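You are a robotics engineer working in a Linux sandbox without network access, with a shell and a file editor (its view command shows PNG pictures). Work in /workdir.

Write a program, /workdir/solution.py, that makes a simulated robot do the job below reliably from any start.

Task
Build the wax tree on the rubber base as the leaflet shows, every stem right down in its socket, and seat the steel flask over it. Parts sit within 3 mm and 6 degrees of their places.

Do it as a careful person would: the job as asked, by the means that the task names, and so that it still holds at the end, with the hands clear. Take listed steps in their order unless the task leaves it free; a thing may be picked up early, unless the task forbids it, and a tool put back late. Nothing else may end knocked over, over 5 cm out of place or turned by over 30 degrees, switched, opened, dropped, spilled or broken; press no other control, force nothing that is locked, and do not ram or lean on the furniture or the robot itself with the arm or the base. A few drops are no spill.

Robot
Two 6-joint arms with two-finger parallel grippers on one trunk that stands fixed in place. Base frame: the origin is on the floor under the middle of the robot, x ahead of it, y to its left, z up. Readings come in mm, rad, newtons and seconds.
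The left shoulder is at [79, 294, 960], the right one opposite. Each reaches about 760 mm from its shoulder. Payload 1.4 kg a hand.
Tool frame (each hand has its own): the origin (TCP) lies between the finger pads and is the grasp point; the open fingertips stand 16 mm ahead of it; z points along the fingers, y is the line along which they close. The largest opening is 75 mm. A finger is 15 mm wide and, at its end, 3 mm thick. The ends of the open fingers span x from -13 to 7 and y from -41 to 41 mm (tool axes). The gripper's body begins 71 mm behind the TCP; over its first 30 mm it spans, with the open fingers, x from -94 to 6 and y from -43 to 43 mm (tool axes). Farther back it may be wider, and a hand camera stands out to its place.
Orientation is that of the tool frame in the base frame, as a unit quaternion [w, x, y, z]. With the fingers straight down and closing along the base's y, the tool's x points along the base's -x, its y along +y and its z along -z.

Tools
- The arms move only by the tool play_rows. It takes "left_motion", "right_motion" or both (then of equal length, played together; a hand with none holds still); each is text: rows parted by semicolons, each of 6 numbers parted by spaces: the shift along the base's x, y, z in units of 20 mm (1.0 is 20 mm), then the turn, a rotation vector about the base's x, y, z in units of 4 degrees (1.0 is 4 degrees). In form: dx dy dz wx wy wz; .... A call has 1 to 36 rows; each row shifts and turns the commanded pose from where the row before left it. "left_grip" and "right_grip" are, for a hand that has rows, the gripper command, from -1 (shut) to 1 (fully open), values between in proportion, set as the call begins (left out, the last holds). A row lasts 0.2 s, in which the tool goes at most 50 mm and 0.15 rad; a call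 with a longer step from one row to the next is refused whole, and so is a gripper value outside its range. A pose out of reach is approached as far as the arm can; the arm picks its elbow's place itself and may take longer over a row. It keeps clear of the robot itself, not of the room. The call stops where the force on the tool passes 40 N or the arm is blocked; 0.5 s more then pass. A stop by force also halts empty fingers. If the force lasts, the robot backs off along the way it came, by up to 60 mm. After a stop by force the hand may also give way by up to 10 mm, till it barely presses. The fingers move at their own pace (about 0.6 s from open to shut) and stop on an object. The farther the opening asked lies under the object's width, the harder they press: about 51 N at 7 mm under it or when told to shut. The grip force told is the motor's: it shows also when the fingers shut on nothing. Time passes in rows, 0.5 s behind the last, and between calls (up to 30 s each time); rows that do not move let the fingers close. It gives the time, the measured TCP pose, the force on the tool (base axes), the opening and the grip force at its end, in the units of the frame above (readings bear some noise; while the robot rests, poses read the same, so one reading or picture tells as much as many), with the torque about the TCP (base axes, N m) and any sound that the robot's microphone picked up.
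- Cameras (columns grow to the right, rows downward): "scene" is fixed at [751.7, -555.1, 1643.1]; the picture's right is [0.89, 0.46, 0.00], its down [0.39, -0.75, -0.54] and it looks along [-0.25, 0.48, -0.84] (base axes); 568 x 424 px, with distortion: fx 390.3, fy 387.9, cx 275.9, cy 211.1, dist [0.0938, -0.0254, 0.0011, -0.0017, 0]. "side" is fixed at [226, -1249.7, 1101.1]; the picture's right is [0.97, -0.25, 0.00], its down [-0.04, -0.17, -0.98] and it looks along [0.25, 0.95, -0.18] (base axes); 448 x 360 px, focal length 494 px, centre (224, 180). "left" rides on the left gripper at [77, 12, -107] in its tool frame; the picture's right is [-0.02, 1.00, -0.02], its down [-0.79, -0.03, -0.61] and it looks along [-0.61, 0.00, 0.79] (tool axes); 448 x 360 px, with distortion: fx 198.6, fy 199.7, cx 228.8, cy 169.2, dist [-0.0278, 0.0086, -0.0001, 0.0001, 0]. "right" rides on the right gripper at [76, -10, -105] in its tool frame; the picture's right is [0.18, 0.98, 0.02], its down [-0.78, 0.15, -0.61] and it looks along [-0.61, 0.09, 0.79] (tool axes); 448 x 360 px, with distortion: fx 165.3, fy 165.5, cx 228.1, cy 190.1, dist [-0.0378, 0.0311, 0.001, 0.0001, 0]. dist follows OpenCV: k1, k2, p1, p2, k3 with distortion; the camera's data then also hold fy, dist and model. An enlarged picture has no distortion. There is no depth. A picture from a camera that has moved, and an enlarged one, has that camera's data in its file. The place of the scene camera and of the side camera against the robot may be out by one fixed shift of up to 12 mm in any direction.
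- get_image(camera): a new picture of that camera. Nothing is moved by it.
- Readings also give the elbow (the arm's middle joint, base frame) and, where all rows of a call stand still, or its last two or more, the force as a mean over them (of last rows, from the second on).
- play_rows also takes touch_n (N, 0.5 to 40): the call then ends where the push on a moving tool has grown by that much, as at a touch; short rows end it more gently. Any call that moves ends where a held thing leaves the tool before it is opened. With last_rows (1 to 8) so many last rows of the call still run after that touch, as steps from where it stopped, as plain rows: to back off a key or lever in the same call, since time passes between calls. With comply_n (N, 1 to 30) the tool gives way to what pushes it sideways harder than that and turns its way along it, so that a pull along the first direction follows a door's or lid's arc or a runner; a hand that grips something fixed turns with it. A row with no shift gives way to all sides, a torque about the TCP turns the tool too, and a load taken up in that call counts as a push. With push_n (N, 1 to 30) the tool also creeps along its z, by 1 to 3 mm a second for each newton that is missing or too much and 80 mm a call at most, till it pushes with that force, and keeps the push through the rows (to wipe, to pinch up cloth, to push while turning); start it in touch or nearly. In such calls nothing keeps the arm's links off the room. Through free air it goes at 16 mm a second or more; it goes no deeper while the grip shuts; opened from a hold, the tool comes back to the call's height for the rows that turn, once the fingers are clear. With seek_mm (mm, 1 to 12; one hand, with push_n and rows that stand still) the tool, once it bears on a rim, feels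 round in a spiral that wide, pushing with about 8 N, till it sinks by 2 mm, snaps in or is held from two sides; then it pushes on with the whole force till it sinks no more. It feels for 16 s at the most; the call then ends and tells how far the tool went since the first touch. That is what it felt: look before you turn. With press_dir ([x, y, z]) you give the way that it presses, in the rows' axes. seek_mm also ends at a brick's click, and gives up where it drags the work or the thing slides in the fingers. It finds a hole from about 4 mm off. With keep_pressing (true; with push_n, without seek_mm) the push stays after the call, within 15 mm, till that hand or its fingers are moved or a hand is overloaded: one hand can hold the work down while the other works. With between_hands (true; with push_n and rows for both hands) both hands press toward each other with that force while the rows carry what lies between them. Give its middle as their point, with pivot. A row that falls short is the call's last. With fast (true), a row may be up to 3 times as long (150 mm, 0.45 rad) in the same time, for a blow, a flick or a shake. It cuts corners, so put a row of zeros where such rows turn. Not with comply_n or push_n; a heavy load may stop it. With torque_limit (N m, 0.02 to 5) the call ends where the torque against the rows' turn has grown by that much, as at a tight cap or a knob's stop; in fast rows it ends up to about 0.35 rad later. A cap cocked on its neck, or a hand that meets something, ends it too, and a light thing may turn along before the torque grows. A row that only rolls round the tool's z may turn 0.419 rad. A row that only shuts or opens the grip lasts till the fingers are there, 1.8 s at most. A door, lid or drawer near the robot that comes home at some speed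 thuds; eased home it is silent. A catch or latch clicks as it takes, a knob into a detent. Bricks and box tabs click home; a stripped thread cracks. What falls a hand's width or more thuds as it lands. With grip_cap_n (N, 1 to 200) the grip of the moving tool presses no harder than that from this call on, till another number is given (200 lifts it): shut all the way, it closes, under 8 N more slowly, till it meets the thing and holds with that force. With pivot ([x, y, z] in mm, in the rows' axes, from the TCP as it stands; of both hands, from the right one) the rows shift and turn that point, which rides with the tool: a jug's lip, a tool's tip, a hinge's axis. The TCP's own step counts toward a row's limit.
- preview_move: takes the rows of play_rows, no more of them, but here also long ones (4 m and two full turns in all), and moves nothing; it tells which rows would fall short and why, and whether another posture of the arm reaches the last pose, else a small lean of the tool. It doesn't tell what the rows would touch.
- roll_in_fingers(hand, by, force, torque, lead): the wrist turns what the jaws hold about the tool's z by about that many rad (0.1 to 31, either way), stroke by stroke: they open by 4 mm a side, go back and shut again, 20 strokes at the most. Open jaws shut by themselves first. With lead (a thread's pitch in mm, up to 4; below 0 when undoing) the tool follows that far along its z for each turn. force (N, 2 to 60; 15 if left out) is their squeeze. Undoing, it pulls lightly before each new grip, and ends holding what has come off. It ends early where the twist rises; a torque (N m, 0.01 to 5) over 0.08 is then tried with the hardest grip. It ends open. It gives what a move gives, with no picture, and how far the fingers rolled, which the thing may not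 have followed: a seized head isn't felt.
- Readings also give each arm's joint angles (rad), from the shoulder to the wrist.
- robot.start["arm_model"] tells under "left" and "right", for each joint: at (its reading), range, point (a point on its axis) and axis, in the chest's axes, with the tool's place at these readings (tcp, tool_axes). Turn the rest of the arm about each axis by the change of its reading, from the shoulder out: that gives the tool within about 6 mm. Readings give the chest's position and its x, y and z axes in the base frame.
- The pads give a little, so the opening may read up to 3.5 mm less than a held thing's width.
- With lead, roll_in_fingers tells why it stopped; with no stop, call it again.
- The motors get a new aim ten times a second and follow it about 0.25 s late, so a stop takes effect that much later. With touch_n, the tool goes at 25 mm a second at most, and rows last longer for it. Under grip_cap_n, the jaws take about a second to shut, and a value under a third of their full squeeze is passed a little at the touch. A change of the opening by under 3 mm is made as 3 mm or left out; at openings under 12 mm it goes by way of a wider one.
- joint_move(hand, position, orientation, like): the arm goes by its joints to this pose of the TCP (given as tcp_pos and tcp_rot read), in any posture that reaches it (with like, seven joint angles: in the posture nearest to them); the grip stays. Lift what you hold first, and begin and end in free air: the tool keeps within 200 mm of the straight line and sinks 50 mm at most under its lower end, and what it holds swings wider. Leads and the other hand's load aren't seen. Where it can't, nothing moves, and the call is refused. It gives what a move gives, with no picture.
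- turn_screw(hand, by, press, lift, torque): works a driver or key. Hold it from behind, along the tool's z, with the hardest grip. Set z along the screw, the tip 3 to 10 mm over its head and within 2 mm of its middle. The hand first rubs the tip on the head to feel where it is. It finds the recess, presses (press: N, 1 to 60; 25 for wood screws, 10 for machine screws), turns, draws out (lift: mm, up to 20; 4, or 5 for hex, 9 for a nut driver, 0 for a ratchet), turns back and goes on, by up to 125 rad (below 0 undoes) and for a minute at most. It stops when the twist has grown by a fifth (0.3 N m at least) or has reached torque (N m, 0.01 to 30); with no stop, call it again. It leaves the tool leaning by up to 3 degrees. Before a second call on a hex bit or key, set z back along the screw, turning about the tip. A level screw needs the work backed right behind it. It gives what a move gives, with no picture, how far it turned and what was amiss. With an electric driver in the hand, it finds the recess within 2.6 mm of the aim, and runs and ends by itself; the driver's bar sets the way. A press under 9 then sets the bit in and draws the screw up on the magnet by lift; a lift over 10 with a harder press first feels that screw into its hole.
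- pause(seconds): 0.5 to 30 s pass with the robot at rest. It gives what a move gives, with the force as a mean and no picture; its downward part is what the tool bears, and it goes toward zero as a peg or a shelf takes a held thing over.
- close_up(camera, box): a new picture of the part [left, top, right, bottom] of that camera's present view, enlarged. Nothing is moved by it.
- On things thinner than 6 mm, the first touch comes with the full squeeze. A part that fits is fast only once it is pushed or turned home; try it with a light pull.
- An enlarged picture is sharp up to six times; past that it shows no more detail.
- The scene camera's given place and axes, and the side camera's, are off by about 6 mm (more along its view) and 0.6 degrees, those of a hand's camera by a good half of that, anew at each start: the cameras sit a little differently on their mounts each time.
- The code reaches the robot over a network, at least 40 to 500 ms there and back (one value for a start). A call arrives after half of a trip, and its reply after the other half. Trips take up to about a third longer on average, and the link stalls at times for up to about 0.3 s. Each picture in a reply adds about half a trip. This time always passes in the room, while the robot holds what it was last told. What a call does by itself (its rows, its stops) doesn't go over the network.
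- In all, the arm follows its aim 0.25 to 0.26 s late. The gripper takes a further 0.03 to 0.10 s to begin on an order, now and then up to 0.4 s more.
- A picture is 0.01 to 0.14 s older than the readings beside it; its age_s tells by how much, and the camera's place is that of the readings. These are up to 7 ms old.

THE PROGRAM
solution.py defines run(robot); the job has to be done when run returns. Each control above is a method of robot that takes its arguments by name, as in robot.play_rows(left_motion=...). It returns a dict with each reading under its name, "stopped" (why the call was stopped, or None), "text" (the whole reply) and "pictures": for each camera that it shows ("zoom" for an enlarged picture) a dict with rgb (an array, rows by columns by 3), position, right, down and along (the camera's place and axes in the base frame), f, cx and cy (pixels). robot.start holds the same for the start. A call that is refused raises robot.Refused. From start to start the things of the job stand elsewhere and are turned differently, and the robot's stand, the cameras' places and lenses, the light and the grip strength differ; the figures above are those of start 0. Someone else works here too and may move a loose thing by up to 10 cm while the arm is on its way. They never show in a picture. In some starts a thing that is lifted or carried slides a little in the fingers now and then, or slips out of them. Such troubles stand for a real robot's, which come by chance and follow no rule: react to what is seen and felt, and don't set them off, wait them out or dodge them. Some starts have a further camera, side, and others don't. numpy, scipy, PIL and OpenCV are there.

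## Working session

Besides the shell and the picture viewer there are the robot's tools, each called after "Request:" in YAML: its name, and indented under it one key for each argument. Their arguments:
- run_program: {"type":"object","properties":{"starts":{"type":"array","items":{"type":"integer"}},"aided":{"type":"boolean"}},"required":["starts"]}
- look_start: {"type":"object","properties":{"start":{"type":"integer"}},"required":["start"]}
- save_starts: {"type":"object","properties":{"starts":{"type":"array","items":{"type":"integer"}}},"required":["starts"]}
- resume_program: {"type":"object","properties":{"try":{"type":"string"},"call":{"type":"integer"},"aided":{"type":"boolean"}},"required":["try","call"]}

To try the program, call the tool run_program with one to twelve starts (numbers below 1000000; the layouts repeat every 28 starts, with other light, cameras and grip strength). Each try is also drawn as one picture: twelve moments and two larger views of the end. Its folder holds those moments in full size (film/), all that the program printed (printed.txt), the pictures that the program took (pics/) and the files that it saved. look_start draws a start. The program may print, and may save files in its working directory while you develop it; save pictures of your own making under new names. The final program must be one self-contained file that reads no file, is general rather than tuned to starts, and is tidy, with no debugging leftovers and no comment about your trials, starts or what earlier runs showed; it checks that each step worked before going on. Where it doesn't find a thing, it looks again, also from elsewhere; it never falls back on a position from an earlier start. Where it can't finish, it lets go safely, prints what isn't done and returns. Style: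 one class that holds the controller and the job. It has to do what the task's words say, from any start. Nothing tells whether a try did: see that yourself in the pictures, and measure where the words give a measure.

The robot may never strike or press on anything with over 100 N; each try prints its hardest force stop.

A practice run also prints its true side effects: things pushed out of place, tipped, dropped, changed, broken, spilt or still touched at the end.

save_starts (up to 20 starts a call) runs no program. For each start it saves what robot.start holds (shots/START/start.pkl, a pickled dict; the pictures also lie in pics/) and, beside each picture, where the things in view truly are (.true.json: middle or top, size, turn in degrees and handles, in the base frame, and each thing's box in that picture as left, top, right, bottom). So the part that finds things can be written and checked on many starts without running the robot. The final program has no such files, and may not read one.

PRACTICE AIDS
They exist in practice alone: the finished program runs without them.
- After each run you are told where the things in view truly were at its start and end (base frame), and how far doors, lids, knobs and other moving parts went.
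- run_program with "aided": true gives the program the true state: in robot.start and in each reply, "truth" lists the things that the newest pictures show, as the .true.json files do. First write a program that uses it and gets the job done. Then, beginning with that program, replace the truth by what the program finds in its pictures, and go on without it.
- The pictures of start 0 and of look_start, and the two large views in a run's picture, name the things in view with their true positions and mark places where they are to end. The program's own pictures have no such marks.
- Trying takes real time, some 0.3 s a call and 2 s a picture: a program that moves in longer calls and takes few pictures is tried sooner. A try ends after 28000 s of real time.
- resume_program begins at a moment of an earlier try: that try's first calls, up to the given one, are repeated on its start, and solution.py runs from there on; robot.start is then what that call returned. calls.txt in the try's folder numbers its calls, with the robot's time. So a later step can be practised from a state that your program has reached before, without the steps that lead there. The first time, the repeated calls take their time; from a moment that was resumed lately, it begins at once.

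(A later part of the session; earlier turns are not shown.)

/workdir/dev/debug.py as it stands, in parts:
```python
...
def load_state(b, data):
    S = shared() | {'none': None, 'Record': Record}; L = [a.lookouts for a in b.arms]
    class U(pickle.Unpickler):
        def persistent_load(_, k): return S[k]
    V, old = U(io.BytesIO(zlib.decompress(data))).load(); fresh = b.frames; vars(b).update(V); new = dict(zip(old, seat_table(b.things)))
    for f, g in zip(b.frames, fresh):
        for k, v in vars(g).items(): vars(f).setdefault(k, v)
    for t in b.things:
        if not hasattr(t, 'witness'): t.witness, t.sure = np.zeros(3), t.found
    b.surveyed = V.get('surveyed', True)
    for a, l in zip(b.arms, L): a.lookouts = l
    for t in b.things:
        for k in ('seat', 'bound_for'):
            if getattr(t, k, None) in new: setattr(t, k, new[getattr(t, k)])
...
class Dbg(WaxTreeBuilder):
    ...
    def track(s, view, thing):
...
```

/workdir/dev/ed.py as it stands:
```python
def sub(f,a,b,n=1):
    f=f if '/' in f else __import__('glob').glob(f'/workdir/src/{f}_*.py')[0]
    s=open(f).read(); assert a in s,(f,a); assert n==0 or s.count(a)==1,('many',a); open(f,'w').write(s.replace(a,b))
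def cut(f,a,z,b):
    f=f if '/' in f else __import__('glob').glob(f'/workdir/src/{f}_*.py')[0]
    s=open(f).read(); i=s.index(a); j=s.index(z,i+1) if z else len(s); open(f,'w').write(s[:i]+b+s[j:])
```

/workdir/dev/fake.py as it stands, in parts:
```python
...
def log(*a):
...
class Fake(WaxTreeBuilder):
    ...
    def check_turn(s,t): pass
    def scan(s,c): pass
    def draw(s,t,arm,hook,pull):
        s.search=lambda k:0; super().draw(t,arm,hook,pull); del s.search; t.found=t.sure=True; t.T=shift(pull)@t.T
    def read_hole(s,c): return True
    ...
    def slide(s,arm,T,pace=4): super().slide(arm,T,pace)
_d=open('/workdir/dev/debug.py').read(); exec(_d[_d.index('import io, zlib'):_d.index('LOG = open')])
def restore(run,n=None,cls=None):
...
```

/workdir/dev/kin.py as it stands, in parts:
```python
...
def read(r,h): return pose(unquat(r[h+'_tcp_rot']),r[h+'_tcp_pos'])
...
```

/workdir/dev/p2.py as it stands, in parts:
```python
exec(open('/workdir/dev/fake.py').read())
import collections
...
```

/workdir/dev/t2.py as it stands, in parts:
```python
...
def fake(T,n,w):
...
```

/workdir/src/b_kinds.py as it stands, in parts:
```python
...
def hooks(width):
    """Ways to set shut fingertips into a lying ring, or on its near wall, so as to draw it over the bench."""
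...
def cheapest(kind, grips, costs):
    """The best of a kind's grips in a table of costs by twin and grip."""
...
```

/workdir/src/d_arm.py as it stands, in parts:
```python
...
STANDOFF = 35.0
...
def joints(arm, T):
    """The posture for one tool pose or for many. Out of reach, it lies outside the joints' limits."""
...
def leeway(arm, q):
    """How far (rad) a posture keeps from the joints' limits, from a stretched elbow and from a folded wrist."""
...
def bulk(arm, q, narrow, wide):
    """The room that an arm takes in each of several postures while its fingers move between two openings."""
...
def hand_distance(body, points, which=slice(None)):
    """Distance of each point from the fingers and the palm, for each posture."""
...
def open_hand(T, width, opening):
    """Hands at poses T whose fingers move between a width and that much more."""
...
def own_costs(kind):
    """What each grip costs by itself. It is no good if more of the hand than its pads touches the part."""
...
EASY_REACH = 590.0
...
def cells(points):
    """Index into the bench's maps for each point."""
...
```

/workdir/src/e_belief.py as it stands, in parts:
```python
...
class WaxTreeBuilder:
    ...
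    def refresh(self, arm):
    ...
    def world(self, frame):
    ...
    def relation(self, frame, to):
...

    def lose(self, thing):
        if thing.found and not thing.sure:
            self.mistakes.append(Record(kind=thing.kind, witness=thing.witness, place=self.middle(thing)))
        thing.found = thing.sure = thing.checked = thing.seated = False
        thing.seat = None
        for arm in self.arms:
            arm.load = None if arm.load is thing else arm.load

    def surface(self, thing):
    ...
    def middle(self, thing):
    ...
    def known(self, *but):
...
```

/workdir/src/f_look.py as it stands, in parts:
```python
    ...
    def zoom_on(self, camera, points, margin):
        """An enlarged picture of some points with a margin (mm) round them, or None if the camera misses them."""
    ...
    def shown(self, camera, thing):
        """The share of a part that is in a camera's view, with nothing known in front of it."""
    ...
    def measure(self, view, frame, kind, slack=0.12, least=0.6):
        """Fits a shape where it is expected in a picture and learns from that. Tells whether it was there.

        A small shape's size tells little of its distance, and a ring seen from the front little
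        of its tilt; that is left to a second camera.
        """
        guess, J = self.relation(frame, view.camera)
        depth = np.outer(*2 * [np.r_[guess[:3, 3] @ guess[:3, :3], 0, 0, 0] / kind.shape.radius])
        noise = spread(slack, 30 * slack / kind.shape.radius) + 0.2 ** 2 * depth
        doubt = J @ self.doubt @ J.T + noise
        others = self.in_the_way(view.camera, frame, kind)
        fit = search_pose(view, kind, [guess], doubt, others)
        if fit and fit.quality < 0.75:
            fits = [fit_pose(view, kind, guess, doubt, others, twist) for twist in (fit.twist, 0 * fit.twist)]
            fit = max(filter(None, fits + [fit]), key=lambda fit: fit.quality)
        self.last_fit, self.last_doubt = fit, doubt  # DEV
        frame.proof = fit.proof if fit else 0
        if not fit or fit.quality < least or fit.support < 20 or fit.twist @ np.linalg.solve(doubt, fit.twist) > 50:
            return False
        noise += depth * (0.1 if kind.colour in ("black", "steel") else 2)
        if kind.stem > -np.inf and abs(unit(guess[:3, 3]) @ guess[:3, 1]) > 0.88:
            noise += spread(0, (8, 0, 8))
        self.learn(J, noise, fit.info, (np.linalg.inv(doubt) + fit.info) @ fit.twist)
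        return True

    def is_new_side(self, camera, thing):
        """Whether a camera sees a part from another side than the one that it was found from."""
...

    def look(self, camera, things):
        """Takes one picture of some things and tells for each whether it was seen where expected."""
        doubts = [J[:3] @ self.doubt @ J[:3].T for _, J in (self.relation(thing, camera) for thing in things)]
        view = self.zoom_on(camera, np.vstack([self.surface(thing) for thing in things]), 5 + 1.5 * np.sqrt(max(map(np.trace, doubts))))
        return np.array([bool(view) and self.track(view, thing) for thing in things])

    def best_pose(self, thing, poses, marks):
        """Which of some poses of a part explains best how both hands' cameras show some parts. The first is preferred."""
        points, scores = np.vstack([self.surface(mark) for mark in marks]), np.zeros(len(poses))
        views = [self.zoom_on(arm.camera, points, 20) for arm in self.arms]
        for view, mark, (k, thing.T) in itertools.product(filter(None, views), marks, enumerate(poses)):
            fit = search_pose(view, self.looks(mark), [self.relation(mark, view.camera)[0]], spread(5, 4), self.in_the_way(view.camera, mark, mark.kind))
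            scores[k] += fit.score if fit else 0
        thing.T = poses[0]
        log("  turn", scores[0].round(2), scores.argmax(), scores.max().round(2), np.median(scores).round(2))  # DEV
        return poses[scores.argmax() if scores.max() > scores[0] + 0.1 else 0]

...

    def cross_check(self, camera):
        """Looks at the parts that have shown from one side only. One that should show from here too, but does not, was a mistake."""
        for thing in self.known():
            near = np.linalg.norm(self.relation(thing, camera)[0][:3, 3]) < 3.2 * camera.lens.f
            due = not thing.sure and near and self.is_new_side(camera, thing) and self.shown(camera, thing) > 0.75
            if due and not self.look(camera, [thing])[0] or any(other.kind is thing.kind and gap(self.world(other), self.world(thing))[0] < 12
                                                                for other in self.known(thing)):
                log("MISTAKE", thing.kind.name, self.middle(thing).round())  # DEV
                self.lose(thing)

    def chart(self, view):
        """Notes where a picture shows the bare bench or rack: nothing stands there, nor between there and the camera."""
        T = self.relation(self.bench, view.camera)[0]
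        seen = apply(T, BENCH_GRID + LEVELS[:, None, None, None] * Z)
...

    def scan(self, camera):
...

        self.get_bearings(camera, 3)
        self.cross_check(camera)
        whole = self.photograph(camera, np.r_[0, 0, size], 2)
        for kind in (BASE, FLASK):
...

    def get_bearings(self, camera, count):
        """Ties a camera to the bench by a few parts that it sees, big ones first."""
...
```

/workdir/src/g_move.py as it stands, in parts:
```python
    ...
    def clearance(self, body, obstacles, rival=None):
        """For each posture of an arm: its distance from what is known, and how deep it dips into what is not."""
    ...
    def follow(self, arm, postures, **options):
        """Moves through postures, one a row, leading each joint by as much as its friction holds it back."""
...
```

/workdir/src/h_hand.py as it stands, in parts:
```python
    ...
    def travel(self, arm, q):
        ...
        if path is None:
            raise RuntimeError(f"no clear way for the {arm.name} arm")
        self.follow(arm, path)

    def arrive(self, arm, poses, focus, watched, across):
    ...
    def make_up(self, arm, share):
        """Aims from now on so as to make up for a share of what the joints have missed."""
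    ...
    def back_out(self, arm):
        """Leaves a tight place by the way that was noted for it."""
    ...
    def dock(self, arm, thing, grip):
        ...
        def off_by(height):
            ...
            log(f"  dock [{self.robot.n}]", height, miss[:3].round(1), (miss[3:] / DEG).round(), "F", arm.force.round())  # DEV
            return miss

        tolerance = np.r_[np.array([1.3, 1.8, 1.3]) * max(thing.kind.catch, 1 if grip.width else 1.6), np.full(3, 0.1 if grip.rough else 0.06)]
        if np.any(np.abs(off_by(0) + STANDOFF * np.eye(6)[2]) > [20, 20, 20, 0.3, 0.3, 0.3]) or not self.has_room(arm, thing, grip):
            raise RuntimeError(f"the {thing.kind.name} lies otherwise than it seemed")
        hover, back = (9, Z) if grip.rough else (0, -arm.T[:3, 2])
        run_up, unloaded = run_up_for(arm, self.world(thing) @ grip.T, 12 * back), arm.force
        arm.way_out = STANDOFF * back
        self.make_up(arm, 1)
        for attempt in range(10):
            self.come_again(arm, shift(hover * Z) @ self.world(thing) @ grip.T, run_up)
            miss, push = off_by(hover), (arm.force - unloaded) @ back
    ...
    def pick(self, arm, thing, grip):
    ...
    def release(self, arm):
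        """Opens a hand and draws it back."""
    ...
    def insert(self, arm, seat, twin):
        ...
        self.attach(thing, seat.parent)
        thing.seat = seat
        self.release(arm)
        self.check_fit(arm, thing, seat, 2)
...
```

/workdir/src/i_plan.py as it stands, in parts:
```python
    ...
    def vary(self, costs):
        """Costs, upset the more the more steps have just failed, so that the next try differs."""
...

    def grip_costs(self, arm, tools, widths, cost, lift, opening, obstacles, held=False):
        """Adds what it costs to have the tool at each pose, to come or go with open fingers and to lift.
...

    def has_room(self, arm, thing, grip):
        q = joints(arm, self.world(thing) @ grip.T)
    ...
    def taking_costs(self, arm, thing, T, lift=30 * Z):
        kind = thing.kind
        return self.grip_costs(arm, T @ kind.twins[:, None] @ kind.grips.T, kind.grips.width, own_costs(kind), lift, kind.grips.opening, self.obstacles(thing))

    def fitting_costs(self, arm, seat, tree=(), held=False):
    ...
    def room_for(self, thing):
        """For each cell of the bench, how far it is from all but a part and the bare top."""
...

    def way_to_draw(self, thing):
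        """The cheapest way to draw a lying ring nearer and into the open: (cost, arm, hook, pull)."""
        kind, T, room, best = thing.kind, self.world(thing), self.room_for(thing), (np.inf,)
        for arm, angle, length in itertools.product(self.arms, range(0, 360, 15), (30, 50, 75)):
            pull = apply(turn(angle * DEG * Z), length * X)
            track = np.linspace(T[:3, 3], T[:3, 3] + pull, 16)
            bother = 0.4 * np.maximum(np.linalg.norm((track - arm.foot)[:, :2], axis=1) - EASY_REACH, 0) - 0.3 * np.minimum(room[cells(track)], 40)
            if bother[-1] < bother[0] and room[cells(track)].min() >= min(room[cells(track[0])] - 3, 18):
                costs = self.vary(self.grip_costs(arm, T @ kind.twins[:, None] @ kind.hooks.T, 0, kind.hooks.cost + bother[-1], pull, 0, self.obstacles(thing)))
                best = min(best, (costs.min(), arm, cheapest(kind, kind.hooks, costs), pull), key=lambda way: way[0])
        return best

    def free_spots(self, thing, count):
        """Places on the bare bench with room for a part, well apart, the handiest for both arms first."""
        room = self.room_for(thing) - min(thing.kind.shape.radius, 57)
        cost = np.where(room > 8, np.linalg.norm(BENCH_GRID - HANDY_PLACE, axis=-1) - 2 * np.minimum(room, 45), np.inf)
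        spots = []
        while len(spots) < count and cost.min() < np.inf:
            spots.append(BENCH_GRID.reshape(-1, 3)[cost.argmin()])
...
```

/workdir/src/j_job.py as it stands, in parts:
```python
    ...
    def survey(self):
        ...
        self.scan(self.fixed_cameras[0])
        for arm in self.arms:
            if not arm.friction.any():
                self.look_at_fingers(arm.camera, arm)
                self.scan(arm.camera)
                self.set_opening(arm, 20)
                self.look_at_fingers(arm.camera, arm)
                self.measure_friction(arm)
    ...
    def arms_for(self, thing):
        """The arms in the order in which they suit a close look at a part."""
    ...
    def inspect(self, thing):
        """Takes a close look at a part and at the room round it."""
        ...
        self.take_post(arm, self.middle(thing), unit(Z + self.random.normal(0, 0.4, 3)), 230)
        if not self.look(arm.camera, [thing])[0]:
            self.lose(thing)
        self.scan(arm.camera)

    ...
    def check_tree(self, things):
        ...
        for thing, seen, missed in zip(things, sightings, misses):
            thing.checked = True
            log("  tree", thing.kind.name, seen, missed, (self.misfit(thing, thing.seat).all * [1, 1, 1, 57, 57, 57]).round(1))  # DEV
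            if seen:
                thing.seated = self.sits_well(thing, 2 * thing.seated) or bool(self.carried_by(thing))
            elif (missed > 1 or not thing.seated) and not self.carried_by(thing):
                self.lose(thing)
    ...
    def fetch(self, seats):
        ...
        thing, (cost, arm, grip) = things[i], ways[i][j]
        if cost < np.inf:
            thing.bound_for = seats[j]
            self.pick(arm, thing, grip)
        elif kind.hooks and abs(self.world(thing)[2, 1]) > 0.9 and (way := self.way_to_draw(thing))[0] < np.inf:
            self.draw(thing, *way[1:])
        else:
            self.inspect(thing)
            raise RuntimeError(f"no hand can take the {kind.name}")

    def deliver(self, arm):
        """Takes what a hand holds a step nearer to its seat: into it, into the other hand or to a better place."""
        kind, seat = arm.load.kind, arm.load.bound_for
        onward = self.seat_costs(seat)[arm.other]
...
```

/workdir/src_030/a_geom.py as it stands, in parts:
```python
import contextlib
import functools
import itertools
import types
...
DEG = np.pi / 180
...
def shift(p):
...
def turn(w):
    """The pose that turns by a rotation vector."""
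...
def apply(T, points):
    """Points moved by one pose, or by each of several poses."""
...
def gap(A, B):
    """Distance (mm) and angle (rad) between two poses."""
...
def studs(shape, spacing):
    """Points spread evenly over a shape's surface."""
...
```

View /workdir/v/a.png

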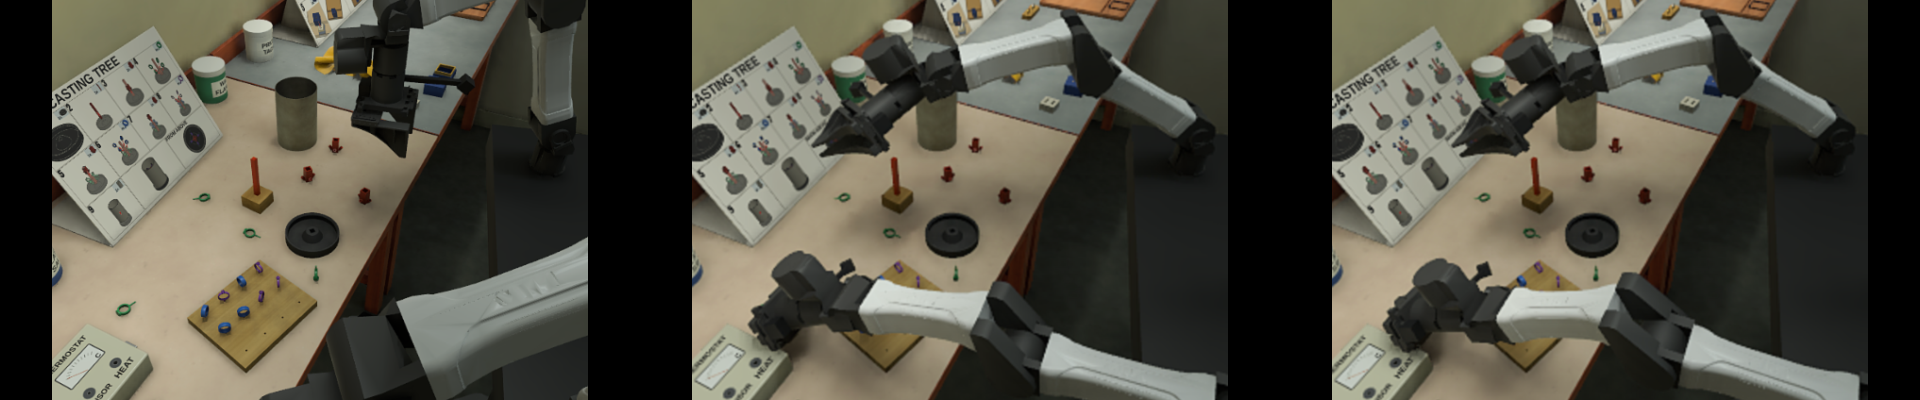

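```bash
cd /workdir && export OMP_NUM_THREADS=1 OPENBLAS_NUM_THREADS=1 && cat > /tmp/e5.py <<'EOF'
exec(open('/workdir/dev/ed.py').read())
sub('e','''    def lose(self, thing):''','''    def belief(self):
        return self.doubt.copy(), [frame.T for frame in self.frames], [arm.errors.copy() for arm in self.arms], [thing.sure for thing in self.things]

    def return_to(self, belief):
        self.doubt = belief[0].copy()
        for frames, key, values in zip((self.frames, self.arms, self.things), ("T", "errors", "sure"), belief[1:]):
            for frame, value in zip(frames, values):
                setattr(frame, key, copy.copy(value))
        for arm in self.arms:
            self.refresh(arm)

    def lose(self, thing):''')
sub('a','import contextlib\n','import contextlib\nimport copy\n')
cut('f','    def look(self','    def best_pose(','''    def picture_of(self, camera, things):
        doubts = [J[:3] @ self.doubt @ J[:3].T for _, J in (self.relation(thing, camera) for thing in things)]
        return self.zoom_on(camera, np.vstack([self.surface(thing) for thing in things]), 5 + 1.5 * np.sqrt(max(map(np.trace, doubts))))

    def look(self, camera, things):
        """Takes one picture of some things and tells for each whether it was seen where expected."""
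        view = self.picture_of(camera, things)
        return np.array([bool(view) and self.track(view, thing) for thing in things])

''')
cut('f','    def get_bearings(',None,'''    def in_plain_view(self, camera):
        """The parts on the bench that a camera should see well, those first that look largest."""
        sizes = {thing: thing.kind.shape.radius * camera.lens.f / np.linalg.norm(self.relation(thing, camera)[0][:3, 3]) for thing in self.known()}
        return [thing for thing in sorted(sizes, key=sizes.get, reverse=True)
                if thing.parent is self.bench and sizes[thing] > 5.5 and self.shown(camera, thing) > 0.75]

    def get_bearings(self, camera, count):
        """Ties a camera to the bench by a few parts, and tells whether that worked.

        A part may be taken for its neighbour, so each is tried as the first till most of the others agree.
        """
        things = self.in_plain_view(camera)
        things.sort(key={thing: sum(other.kind is thing.kind for other in things[:k]) for k, thing in enumerate(things)}.get)
        sights = [(view, thing) for thing in things[:count] if (view := self.picture_of(camera, [thing]))]
        before = best = self.belief()
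        most = len(sights) > 1
        for first in range(len(sights)):
            if most < 0.7 * len(sights):
                self.return_to(before)
                agreed = sum(self.track(*sight) for sight in sights[first:] + sights[:first])
                most, best = (agreed, self.belief()) if agreed > most else (most, best)
        self.return_to(best)
        log("  bearings", camera.name, most, len(sights))  # DEV
        return most > 1
''')
cut('f','    def cross_check(','    def chart(','''    def cross_check(self, camera):
        """Looks at the parts that have shown from one side only. One that does not show from here too, or is counted twice, was a mistake."""
        for thing in self.in_plain_view(camera):
            real = thing.sure or not self.is_new_side(camera, thing) or self.look(camera, [thing])[0]
            if not real or any(other.kind is thing.kind and gap(self.world(other), self.world(thing))[0] < 12 for other in self.known(thing)):
                log("MISTAKE", thing.kind.name, self.middle(thing).round(), real)  # DEV
                self.lose(thing)

''')
sub('f','''        self.get_bearings(camera, 3)
        self.cross_check(camera)
''','''        if self.get_bearings(camera, 5):
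            self.cross_check(camera)
''')
sub('f','np.linalg.solve(doubt, fit.twist) > 50:','np.linalg.solve(doubt, fit.twist) > (50 if getattr(frame, "sure", True) else 18):')
# ---- wariness
cut('i','    def grip_costs(','    def has_room(','''    def grip_costs(self, arm, tools, widths, cost, lift, opening, obstacles, held=False, wary=False):
        """Adds what it costs to have the tool at each pose, to come or go with open fingers and to lift.

        A grip that is held already may do with smaller margins. A wary hand keeps out of
        room that has not been seen to be free, unless looking again and again has not helped.
        """
        stages = joints(arm, np.array([tools, tools @ shift(-STANDOFF * Z), shift(lift) @ tools]))
        spare, deepest = leeway(arm, stages).min(0), 5 + 15 * max(self.failures - 1, 0) if wary else np.inf
        cost = cost + np.where(spare > 0.02 - 0.06 * held, 0.25 / np.maximum(spare, 0.02), np.inf)
        for q, weight in zip(stages, (10, 5, 3)):
            live = np.isfinite(cost)
            if live.any():
                spans = [np.broadcast_to(span, live.shape)[live] for span in (widths, widths + opening)]
                room, dip = self.clearance(bulk(arm, q[live], *spans), obstacles)
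                cost[live] += np.where((room > 1 - 1.5 * held) & (dip < deepest), weight / np.clip(room, 1, 25), np.inf) + np.sqrt(dip)
        return cost

''')
sub('i','own_costs(kind), lift, kind.grips.opening, self.obstacles(thing))','own_costs(kind), lift, kind.grips.opening,\n                               self.obstacles(thing), wary=True)')
cut('i','    def way_to_draw(','    def free_spots(','''    def way_to_draw(self, thing):
        """The cheapest way to draw a lying ring nearer and into the open: (cost, arm, hook, pull)."""
        kind, T, room, obstacles, best = thing.kind, self.world(thing), self.room_for(thing), self.obstacles(thing), (np.inf,)
        tools = T @ kind.twins[:, None] @ kind.hooks.T
        for arm, angle in itertools.product(self.arms, range(0, 360, 15)):
            pulls, costs = apply(turn(angle * DEG * Z), np.outer(range(0, 76, 15), X)), 0
            rooms = np.minimum(room[cells(T[:3, 3] + pulls)], 60)
            bother = 0.4 * np.maximum(np.linalg.norm((T[:3, 3] + pulls - arm.foot)[:, :2], axis=1) - EASY_REACH, 0) - 0.3 * rooms
            for k in range(1, len(pulls)):
                if rooms[k] < min(rooms[0] - 3, 20) or bother[k:].min() >= bother[0]:
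                    break
                costs = np.maximum(costs, self.grip_costs(arm, tools, 0, kind.hooks.cost, pulls[k], 0, obstacles, wary=True))
                if k > 1 and bother[k] < bother[0]:
                    total = self.vary(2 * costs + bother[k])
                    best = min(best, (total.min(), arm, cheapest(kind, kind.hooks, total), pulls[k]), key=lambda way: way[0])
        return best

''')
cut('j','''        if cost < np.inf:
            thing.bound_for''','    def deliver(','''        if cost < np.inf:
            thing.bound_for = seats[j]
            self.pick(arm, thing, grip)
        elif not thing.checked:
            self.inspect(thing)
        elif kind.hooks and abs(self.world(thing)[2, 1]) > 0.9 and (way := self.way_to_draw(thing))[0] < np.inf:
            self.draw(thing, *way[1:])
        else:
            self.inspect(thing)
            raise RuntimeError(f"no hand can take the {kind.name}")

''')
sub('j','''        if not self.look(arm.camera, [thing])[0]:
            self.lose(thing)
        self.scan''','''        thing.checked = True
        log("INSPECT", thing.kind.name)  # DEV
        if not self.look(arm.camera, [thing])[0]:
            self.lose(thing)
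        self.scan''')
sub('h','''        thing.seat = seat
        self.release(arm)''','''        thing.seat, thing.checked = seat, False
        self.release(arm)''')
# ---- blocked docks
sub('h','''        self.make_up(arm, 1)
        for attempt in range(10):''','''        self.make_up(arm, 1)
        trim = arm.trim
        for attempt in range(10):''')
sub('h','''                    return miss
            elif push > 8:
                break
''','''                    return miss
                if arm.T[2, :3] @ miss[:3] > 7:
                    break
            elif push > 8 or np.linalg.norm(arm.motion[:3, :6] @ (arm.trim - trim)) > 18:
                break
''')
sub('h','''            raise RuntimeError(f"no clear way for the {arm.name} arm")
        self.follow(arm, path)''','''            raise RuntimeError(f"no clear way for the {arm.name} arm")
        arm.free_trim = arm.trim
        self.follow(arm, path)''')
sub('j','''        for arm in self.arms:
            self.back_out(arm)
        for arm in self.arms:
            if arm.load and''','''        for arm in self.arms:
            if arm.way_out is not None:
                arm.trim = arm.free_trim
                self.back_out(arm)
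        for arm in self.arms:
            if arm.load and''')
sub('/workdir/dev/debug.py',"a.lookouts = l","a.lookouts = l; vars(a).setdefault('free_trim', a.trim)")
sub('/workdir/dev/fake.py',"    def scan(s,c): pass\n","    def scan(s,c): pass\n    def get_bearings(s,c,n): pass\n")
EOF
python3 /tmp/e5.py; cat > dev/why2.py <<'EOF'
exec(open('/workdir/dev/fake.py').read())
b=restore(sys.argv[1],int(sys.argv[2]))
for t in b.known():
    if not t.kind.name.startswith(sys.argv[3]) or t.seated: continue
    a=b.arms_for(t)[0]; k=t.kind; T=b.world(t); print(T[:3,3].round(),np.linalg.norm((T[:3,3]-a.foot)[:2]).round())
    tools=(T@k.twins[:,None]@k.grips.T).reshape(-1,4,4); R=lambda v:np.resize(v,len(tools)); own=R(own_costs(k))
    oroom=R(hand_distance(open_hand(k.grips.T,k.grips.width+9,k.grips.opening-9),studs(k.shape,k.shape.radius/12)).min(1))
    st=joints(a,np.array([tools,tools@shift(-STANDOFF*Z),shift(30*Z)@tools])); lw=leeway(a,st); I=np.flatnonzero((lw[0]>-.05)&(tools[:,2,2]<-.2))
    if not len(I): continue
    C=np.array([b.clearance(bulk(a,q[I],R(k.grips.width)[I],R(k.grips.width+k.grips.opening)[I]),b.obstacles(t)) for q in st])
    for n in np.argsort(-np.minimum(C[:,0].min(0),oroom[I]))[:7]:
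        i=I[n]; print(' p',round(np.arcsin(-tools[i,2,2])/DEG),st[0,i].round(2),'lw',lw[:,i].round(2),'w',R(k.grips.width)[i],'own',oroom[i].round(1),'room',C[:,0,n].round(),'dip',C[:,1,n].round())
EOF
python3 dev/why2.py 033_start22 200 flask;  python3 dev/why2.py 033_start24 200 flask; python3 dev/why2.py f_25 1 hub
```

```text
[ 779. -195.  743.] 726.0
 p 20 [ 0.19 -0.4   0.61  0.14  0.1  -0.04] lw [0.46 0.78 0.41] w 4 own -1.0 room [28. 29. 28.] dip [0. 0. 0.]
 p 20 [ 0.12 -0.41  0.62  0.17  0.41 -0.16] lw [0.47 0.76 0.42] w 4 own -1.0 room [65. 76. 65.] dip [0. 0. 0.]
 p 20 [ 0.16 -0.42  0.63  0.16 -0.36  0.14] lw [0.48 0.78 0.43] w 4 own -1.0 room [44. 31. 44.] dip [0. 0. 0.]
 p 20 [ 0.06 -0.32  0.41  0.37  0.71 -0.31] lw [0.26 0.56 0.17] w 4 own -1.0 room [ 81.  93. 111.] dip [0. 0. 0.]
 p 20 [ 0.09 -0.39  0.59  0.15 -0.05  0.02] lw [0.44 0.77 0.39] w 4 own -1.0 room [81. 78. 84.] dip [0. 0. 0.]
 p 20 [ 0.03 -0.25  0.3   0.31  0.25 -0.09] lw [0.15 0.6  0.03] w 4 own -1.0 room [ 81.  93. 111.] dip [0. 0. 0.]
 p 30 [ 0.13 -0.23  0.12  0.67  0.37 -0.22] lw [-0.03  0.47 -0.19] w 2 own -1.8 room [66. 79. 69.] dip [0. 0. 0.]
[ 830. -258.  745.] 771.0
[736. -38. 749.] 725.0
 p 30 [ 0.35 -0.14  0.35  0.32  0.09 -0.05] lw [0.2  0.62 0.2 ] w 22.0 own 4.1 room [-1. 16. 29.] dip [0. 0. 0.]
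 p 30 [ 0.41 -0.12  0.29  0.36 -0.19  0.11] lw [0.14 0.59 0.14] w 22.0 own 4.5 room [-1. 16. 29.] dip [0. 0. 0.]
 p 28 [ 0.29 -0.08  0.24  0.36  0.38 -0.21] lw [0.09 0.56 0.1 ] w 22.0 own 4.5 room [-8.  8. 22.] dip [5. 0. 0.]
 p 27 [ 0.35 -0.19  0.48  0.19  0.09 -0.05] lw [0.33 0.7  0.33] w 22.0 own 4.1 room [-8.  8. 22.] dip [5. 0. 0.]
 p 27 [ 0.41 -0.17  0.44  0.22 -0.19  0.1 ] lw [0.29 0.67 0.29] w 22.0 own 4.5 room [-8.  8. 22.] dip [5. 0. 0.]
 p 25 [ 0.29 -0.13  0.39  0.22  0.39 -0.19] lw [0.24 0.63 0.25] w 22.0 own 4.5 room [-15.  -0.  15.] dip [12.  0.  0.]
 p 25 [ 0.35 -0.21  0.57  0.08  0.1  -0.05] lw [0.42 0.76 0.43] w 22.0 own 4.1 room [-15.  -0.  15.] dip [12.  0.  0.]
```

```bash
cd /workdir; ls; wc -l src/*.py; cat mk.sh; cat src/a_geom.py src/b_kinds.py
```

```text
__pycache__
data
dev
lg.sh
mk.sh
pics
rs.sh
runs
shots
solution.py
src
src_030
start0
v
   152 src/a_geom.py
   181 src/b_kinds.py
   263 src/c_vision.py
   267 src/d_arm.py
   166 src/e_belief.py
   308 src/f_look.py
   144 src/g_move.py
   273 src/h_hand.py
   158 src/i_plan.py
   250 src/j_job.py
  2162 total
#!/bin/sh
cat src/[a-y]_*.py dev/debug.py dev/$1.py > solution.py && python3 -m py_compile solution.py
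import contextlib
import copy
import functools
import itertools
import types

import cv2
import numpy as np
from scipy.linalg import block_diag
from scipy.optimize import linear_sum_assignment
from scipy.spatial import ConvexHull, KDTree
from scipy.spatial.transform import Rotation

DEG = np.pi / 180
X, Y, Z = np.eye(3)
Record = type("Record", (types.SimpleNamespace,), {"__eq__": object.__eq__, "__hash__": object.__hash__})


# ---------------------------------------------------------------- rigid motions

def unit(v):
    return v / np.maximum(np.linalg.norm(v, axis=-1, keepdims=True), 1e-12)


def skew(v):
    return np.array([[0, -v[2], v[1]], [v[2], 0, -v[0]], [-v[1], v[0], 0]])


def pose(R=np.eye(3), p=(0, 0, 0)):
    T = np.eye(4)
    T[:3, :3], T[:3, 3] = R, p
    return T


def shift(p):
    return pose(p=p)


def turn(w):
    """The pose that turns by a rotation vector."""
    return pose(cv2.Rodrigues(np.array(w, float))[0])


def rotvec(T):
    return Rotation.from_matrix(T[..., :3, :3]).as_rotvec()


def inverse(T):
    return np.linalg.inv(T)


def apply(T, points):
    """Points moved by one pose, or by each of several poses."""
    return np.asarray(points) @ np.swapaxes(T[..., :3, :3], -1, -2) + (T[:3, 3] if T.ndim == 2 else T[:, None, :3, 3])


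def nudge(T, twist):
    """T moved by a small shift and turn that are given in its own axes."""
    return T @ shift(twist[:3]) @ turn(twist[3:])


def difference(A, B):
    """The nudge that takes A to B."""
    T = inverse(A) @ B
    return np.r_[T[:3, 3], rotvec(T)]


def adjoint(T):
    R = T[:3, :3]
    return np.block([[R, skew(T[:3, 3]) @ R], [np.zeros((3, 3)), R]])


def between(A, B, share):
    """The pose that lies this share of the straight way from A to B."""
    R = turn(share * rotvec(B @ inverse(A)))[:3, :3] @ A[:3, :3]
    return pose(R, A[:3, 3] + share * (B[:3, 3] - A[:3, 3]))


def gap(A, B):
    """Distance (mm) and angle (rad) between two poses."""
    return np.linalg.norm(A[:3, 3] - B[:3, 3]), np.linalg.norm(rotvec(A @ inverse(B)))


def spread(mm, degrees, T=np.eye(4)):
    """Covariance of a pose T from its standard deviations along and about the axes that T is given in."""
    root = np.kron(np.eye(2), T[:3, :3].T) * np.r_[np.ones(3) * mm, np.ones(3) * degrees * DEG]
    return root @ root.T


# ---------------------------------------------------------------- shapes

def loft(loops, hollow=False):
    """Closed surface through loops of points: capped, or joined end to end if hollow."""
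    loops = np.asarray(loops, float)
    k, n = loops.shape[:2]
    faces = []
    for a, i in itertools.product(range(k if hollow else k - 1), range(n)):
        b, j = (a + 1) % k, (i + 1) % n
        faces += [(a * n + i, a * n + j, b * n + j), (a * n + i, b * n + j, b * n + i)]
    if not hollow:
        last = (k - 1) * n
        for i in range(1, n - 1):
            faces += [(0, i + 1, i), (last, last + i, last + i + 1)]
    points, faces = loops.reshape(-1, 3), np.array(faces)
    return points, faces if np.linalg.det(points[faces]).sum() > 0 else faces[:, ::-1]


def lathe(profile, sides, T=np.eye(4), hollow=False, oval=1.0):
    """A (radius, height) profile turned about z. With 4 sides the radius is half a square's width."""
    angle = (np.arange(sides) + 0.5) * 2 * np.pi / sides
    circle = np.c_[np.cos(angle), oval * np.sin(angle), 0 * angle] / np.cos(np.pi / sides) ** (1 if sides == 4 else 0.5)
    return loft([apply(T, r * circle + z * Z) for r, z in profile], hollow)


def cuboid(low, high):
    corners = [(low[0], low[1]), (high[0], low[1]), (high[0], high[1]), (low[0], high[1])]
    return loft([[(x, y, z) for x, y in corners] for z in (low[2], high[2])])


def mesh(*solids):
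    """Joins solids and lists each edge with its two faces."""
    starts = np.cumsum([0] + [len(points) for points, _ in solids])
    points = np.vstack([points for points, _ in solids])
    faces = np.vstack([faces + start for (_, faces), start in zip(solids, starts)])
    corners = points[faces]
    normals = unit(np.cross(corners[:, 1] - corners[:, 0], corners[:, 2] - corners[:, 0]))
    owner = {(f[i], f[(i + 1) % 3]): k for k, f in enumerate(faces.tolist()) for i in range(3)}
    edges = np.array([(a, b, k, owner[b, a]) for (a, b), k in owner.items() if a < b])
    bend = np.sum(normals[edges[:, 2]] * normals[edges[:, 3]], axis=1)
    edges, bend = edges[bend < 0.99999], bend[bend < 0.99999]
    middle = (points.min(0) + points.max(0)) / 2
    return Record(points=points, faces=faces, normals=normals, edges=edges, sharp=bend < np.cos(38 * DEG),
                  middle=middle, radius=np.linalg.norm(points - middle, axis=1).max())


@functools.lru_cache
def studs(shape, spacing):
    """Points spread evenly over a shape's surface."""
    points = [shape.points]
    for corners in shape.points[shape.faces]:
        n = int(np.ptp(corners, axis=0).max() / spacing * 1.5) + 1
        points.append(np.array([(i, j, n - i - j) for i in range(n + 1) for j in range(n + 1 - i)]) @ corners / n)
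    points = np.vstack(points)
    points = points[np.argsort(-np.linalg.norm(points - shape.middle, axis=1))]
    tree, keep = KDTree(points), np.ones(len(points), bool)
    for i, point in enumerate(points):
        if keep[i]:
            keep[tree.query_ball_point(point, 0.8 * spacing)] = False
            keep[i] = True
    return points[keep]


# ---------------------------------------------------------------- the parts (mm)

SOCKETS = [turn(k * 90 * DEG * Z) @ shift([15.11, 0, 13.64]) @ turn(35 * DEG * Y) for k in range(4)]
SOCKET_DEPTH = 7.5
HUB_HEIGHT = 34.0
BASE_HEIGHT = 22.0
SPRUE_LENGTH = 121.0
SPRUE_DEPTH = 16.0
RACK_HEIGHT = 17.0
DISH_HEIGHT = 6.2
FINGER = np.array([(-71, -94, 26), (-66, -94.7, 26), (-52, -58.3, 25.5), (-25, -34.8, 13.7), (-10.2, -22.7, 7.7),
                   (14, -4.5, 3.2), (16, -2, 2.7)])  # at each z: the least x and the thickness


def pinches(places, width, spots, cost=0.0, rough=False, opening=19.0, press=0.0):
    """Grips that close along the y of each place, coming from all round it with the fingers wider by opening.

    spots lists where on the pads (x, z) the place may lie, and at what cost. A rough grip
    is good for fetching a thing but not for fitting it; it is aimed lower by press, to touch the bench.
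    """
    return [Record(T=place @ turn(angle * DEG * Y) @ shift([-x, 0, -z]), width=width, opening=opening, cost=cost + extra, rough=rough, press=press)
            for place in places for angle in range(0, 360, 10) for x, z, extra in spots]


def wall_pinches(radius, height, width, spot, angles):
    return pinches([turn(a * DEG * Z) @ shift([0, radius, height]) @ turn(flip * Z) for a in angles for flip in (0, np.pi)], width, [spot])


def hooks(width):
    """Ways to set shut fingertips into a lying ring, or on its near wall, so as to draw it over the bench."""
    slants = [(pitch * DEG, side * roll * DEG) for pitch, roll in ((28, 85), (35, 85), (35, 60), (45, 30)) for side in (1, -1)]
    return table([Record(T=turn(-90 * DEG * X) @ turn(yaw * DEG * Z) @ shift([-near, 0, width / 2 + 2.5 - (8.6 - near) * np.tan(pitch - 0.2)])
                         @ turn(pitch * Y) @ turn(roll * X) @ turn(90 * DEG * Y) @ shift([-2.5, 0, -16]),
                         width=0.0, opening=0.0, cost=near / 2, rough=True, press=3.5)
                  for yaw in range(0, 360, 10) for pitch, roll in slants for near in (0, 4, 8)])


def rest(T=np.eye(4), holder=0.0, wobble=0.3, rise=0.3):
    """A way to lie on the bench, or to stand in a holder of some height, give or take some degrees and mm."""
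    return Record(T=T, holder=holder, wobble=wobble, doubt=spread((15, 15, rise), (wobble, wobble, 12), T))


def falls(shape, twins):
    """The ways in which a part may come to lie when it is dropped, on the bench or on something low."""
    corners, downs = shape.points[shape.faces], []
    points = shape.points - np.average(corners.sum(1) / 4, axis=0, weights=np.linalg.det(corners))
    for down in sorted(ConvexHull(points).equations[:, :3], key=lambda down: (points @ down).max()):
        tipped = unit(down + 0.35 * unit(np.cross(down, shape.normals[::3] + 0.01)))
        if (points @ tipped.T).max(0).min() > (points @ down).max() - 0.02 and all((twins[:, :3, :3] @ other @ down).max() < 0.95 for other in downs):
            downs.append(down)
            yield rest(pose(Rotation.align_vectors([-Z], [down])[0].as_matrix(), (7 + (shape.points @ down).max()) * Z), wobble=8, rise=8)


def table(grips):
    return Record(**{key: np.array([vars(grip)[key] for grip in grips]) for key in vars(grips[0])})


def define(name, colour, solids, grips, rests, spacing, folds, squeeze, catch, length=0.0, play=None, rolls=(), hooks=None):
    """A kind of part, with the ways to grip it and the ways in which it may lie on the bench.

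    folds is its symmetry about z and squeeze the grip (N) that suits it. Its tip lies by length under
    its origin, and finds its way into a seat from as far off as catch. There it can still move by play.
    """
    shape, twins = mesh(*solids), np.array([turn(2 * np.pi * k / folds * Z) for k in range(folds)])
    kind = Record(name=name, colour=colour, shape=shape, studs=studs(shape, spacing), twins=twins, rests=rests, falls=[*falls(shape, twins), *rolls],
                  squeeze=squeeze, catch=catch, play=play, tip=-length * Z, stem=6.5 - length if length else -np.inf, grips=table(grips), hooks=hooks)
    for way in kind.rests + kind.falls:
        way.yaws = np.arange(0, 360 / (folds if abs(way.T[2, 2]) > 0.95 else 1), 15) * DEG
        hidden = np.array([-np.inf, -np.inf, way.holder - way.T[2, 3] if way.holder else -np.inf])
        way.seen = Record(colour=colour, stem=kind.stem, shape=mesh(*[(np.maximum(points, hidden + 0.01 * points * Z), faces) for points, faces in solids]))
    return kind


def on_pad(points):
    """How far inside the edge of the pads some points of the tool's frame lie."""
    x, _, z = np.transpose(points)
    return np.min([7 - x, 0.8 * (x - np.interp(z, *FINGER.T[:2])), 16 - z, z + 10], axis=0)


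def define_ring(name, colour, radius, width, rounding, head=(), head_width=0.0):
    """A ring pattern: its middle is the origin, its stem points down z, and y goes through its hole."""
    length = radius + 13
    corners = [(radius - rounding, 1), (8.65 + rounding, 1), (8.65 + rounding, -1), (radius - rounding, -1)]
    profile = [(r + rounding * np.cos(angle), side * (width / 2 - rounding) + rounding * np.sin(angle))
               for k, (r, side) in enumerate(corners) for angle in (k + np.arange(4) / 3) * 90 * DEG]
    solids = [lathe(profile, 32, turn(90 * DEG * X), hollow=True), *head,
              lathe([(1.17, -length), (1.47, 0.3 - length), (1.47, 1 - radius)], 12)]
    grips = pinches([pose()], width, [(5, 14, 0), (10, 11, 0.2), (2.5, 13, 0.1), (0, 15, 0.3), (4, 18, 0.8), (-4, 18, 1.2), (3, 21, 1.8)])
    if head:  # a head that is caught by the pads' edge is shot out like a pip
        depths = [on_pad(apply(inverse(grip.T), head[0][0])) for grip in grips]
        grips = ([grip for grip, depth in zip(grips, depths) if depth.max() < -2]
                 + [Record(**vars(grip) | {"width": head_width}) for grip, depth in zip(grips, depths) if depth.mean() > 3.3])
    grips += pinches([turn(angle * DEG * Y) @ shift((radius - 2.2) * X) @ turn(side * 90 * DEG * Z) for angle in range(-30, 46, 15) for side in (1, -1)],
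                     radius - 7, [(-1, 14, 0.3), (2, 13.8, 0), (5, 14.5, 0.3), (7.8, 13.6, 2)], rough=True, opening=10.5)
    grips += pinches([shift((4.5 - length) * Z) @ turn(angle * DEG * Y) @ turn(90 * DEG * Z) for angle in (-12, 0, 12)],
                     3, [(-1, 14.5, 0), (2.5, 14.5, 0), (6, 14.8, 0)], rough=True, opening=12, press=1.5)
    lean = max(head_width - width, 0) / 4 / radius
    rests = [rest(shift((width / 2 + radius * lean) * Z) @ turn((90 * DEG - lean) * X), wobble=1.5),
             rest(shift((length + 7) * Z), RACK_HEIGHT, 2, 1.5)]
    if head:
        rests.append(rest(shift(head[-1][0][:, 2].max() * Z) @ turn(np.pi * X)))
    rolls = [rest(shift((radius + 7) * Z) @ turn(angle * DEG * Y), wobble=10, rise=8) for angle in range(90, 181, 30)]
    return define(name, colour, solids, grips, rests, spacing=3, folds=2, squeeze=20, catch=1.0, length=length, rolls=rolls, hooks=hooks(width))


SIGNET = define_ring("signet ring", "green", 11.45, 6.1, 0.9, head_width=10.8, head=[
    lathe([(6.45, 10.27), (6.95, 10.77), (6.95, 12.95), (6.45, 13.45)], 20, oval=0.777)])
BAND = define_ring("wide band", "blue", 10.93, 7.9, 0.7)
SOLITAIRE = define_ring("solitaire", "purple", 10.35, 3.95, 0.6, head_width=6.7, head=[
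    lathe([(2.95, 10.3), (3.35, 10.7), (3.35, 11.9)], 12),
    *[lathe([(0.65, 11.4), (0.65, 14.6)], 6, turn(k * 60 * DEG * Z) @ shift(2.6 * X)) for k in range(6)]])
HUB = define("hub", "red",
             [lathe([(8.05, 0), (8.05, HUB_HEIGHT), (6.0, HUB_HEIGHT), (5.15, 33.15), (5.15, 0)], 4, hollow=True),
              *[lathe([(3.57, -11), (3.57, 0), (2.45, 0), (1.6, -0.85), (1.6, -8)], 16, T) for T in SOCKETS]],
             pinches([shift(28 * Z)], 16.1, [(1, 9, 0), (1, 14, 1.5)])
             + pinches([shift(30 * Z) @ turn(a * DEG * Z) @ turn(b * DEG * Y) for a in range(0, 90, 15) for b in (0, 2.5, 5, 7.5)],
                       22, [(2, 14, 0)], 3, rough=True), [rest()],
             spacing=3.5, folds=4, squeeze=8, catch=1.3, play=spread(0.15, (0.5, 0.5, 1.5)))
SPRUE = define("sprue", "red", [lathe([(4.15, 0), (4.95, 0.8), (4.95, SPRUE_LENGTH - 1.45), (3.5, SPRUE_LENGTH)], 4)],
               [grip for z, cost in ((70, 0), (90, 0.3), (110, 0.8))
                for grip in pinches([shift(z * Z)], 9.9, [(-2, 3, 0), (1, 12, 1.5)], cost)],
               [rest(shift(4.95 * Z) @ turn(90 * DEG * X) @ shift(-60 * Z)), rest(shift(8 * Z), 28, 1, 1.5)],
               spacing=5, folds=4, squeeze=20, catch=0.9, play=spread((0.2, 0.2, 0.4), 1.2))
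BASE = define("base", "black",
              [lathe([(56, 0.8), (56, 20), (53, 20), (50.5, 17.3), (50.5, DISH_HEIGHT), (22, DISH_HEIGHT), (13, BASE_HEIGHT)], 64),
               lathe([(5.05, BASE_HEIGHT - 1), (5.05, BASE_HEIGHT + 0.02)], 4)],
              wall_pinches(53.2, 16.5, 5.5, (1, 9, 0), range(0, 90, 15)), [rest()],
              spacing=7, folds=4, squeeze=200, catch=5)
FLASK = define("flask", "steel", [lathe([(50, 0), (50, 150), (48, 150), (48, 0)], 64, hollow=True)],
               wall_pinches(49, 140, 2, (-1, 5, 0), [0]) + wall_pinches(47.7, 142, 4, (2, 2, 5), [0]), [rest()],
               spacing=10, folds=24, squeeze=200, catch=2)
TIERS = (SIGNET, BAND, SOLITAIRE)
PARTS = (BASE, FLASK, SPRUE) + 3 * (HUB,) + 4 * TIERS


def make_seat(kind, parent, T, depth, clear=0.0):
    """A part's place on another. It goes in by depth, and is clear of the tree when lifted by clear."""
    return Record(kind=kind, parent=parent, T=T, depth=depth, clear=max(clear, depth))


@functools.cache
def sprue_seat(base):
    return make_seat(SPRUE, base, shift((BASE_HEIGHT - SPRUE_DEPTH) * Z), SPRUE_DEPTH)


@functools.cache
def hub_seat(sprue, tier):
    height = SPRUE_DEPTH + tier * HUB_HEIGHT
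    return make_seat(HUB, sprue, shift(height * Z), SPRUE_LENGTH - height)


@functools.cache
def ring_seats(hub, kind):
    return [make_seat(kind, hub, T @ shift(-kind.tip - SOCKET_DEPTH * Z), SOCKET_DEPTH) for T in SOCKETS]


@functools.cache
def flask_seat(base):
    return make_seat(FLASK, base, shift(DISH_HEIGHT * Z), 14, 132)


def cheapest(kind, grips, costs):
    """The best of a kind's grips in a table of costs by twin and grip."""
    twin, k = np.unravel_index(costs.argmin(), costs.shape)
    return Record(**{key: column[k] for key, column in vars(grips).items()} | {"T": kind.twins[twin] @ grips.T[k]})


@functools.lru_cache
def fingers(width, margin=0):
    """The two fingers at an opening, in the tool's frame, with a margin round the pads."""
    hollows = (4.8, 4.8, 2.5, 1.3, 0, 0, 0)
    return mesh(*[loft([[(x, side * (width / 2 + y), z) for x, y in ((7 + margin, inner), (7 + margin, outer), (least, outer), (least, inner))]
                        for (z, least, outer), inner in zip(FINGER + margin * np.array([1, -0.7, 0.3]), hollows)]) for side in (1, -1)])


@functools.lru_cache
def holder(height):
    """The wood round a part that stands in a holder."""
    return mesh(cuboid((-21, -21, 0), (21, 21, height)))
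```

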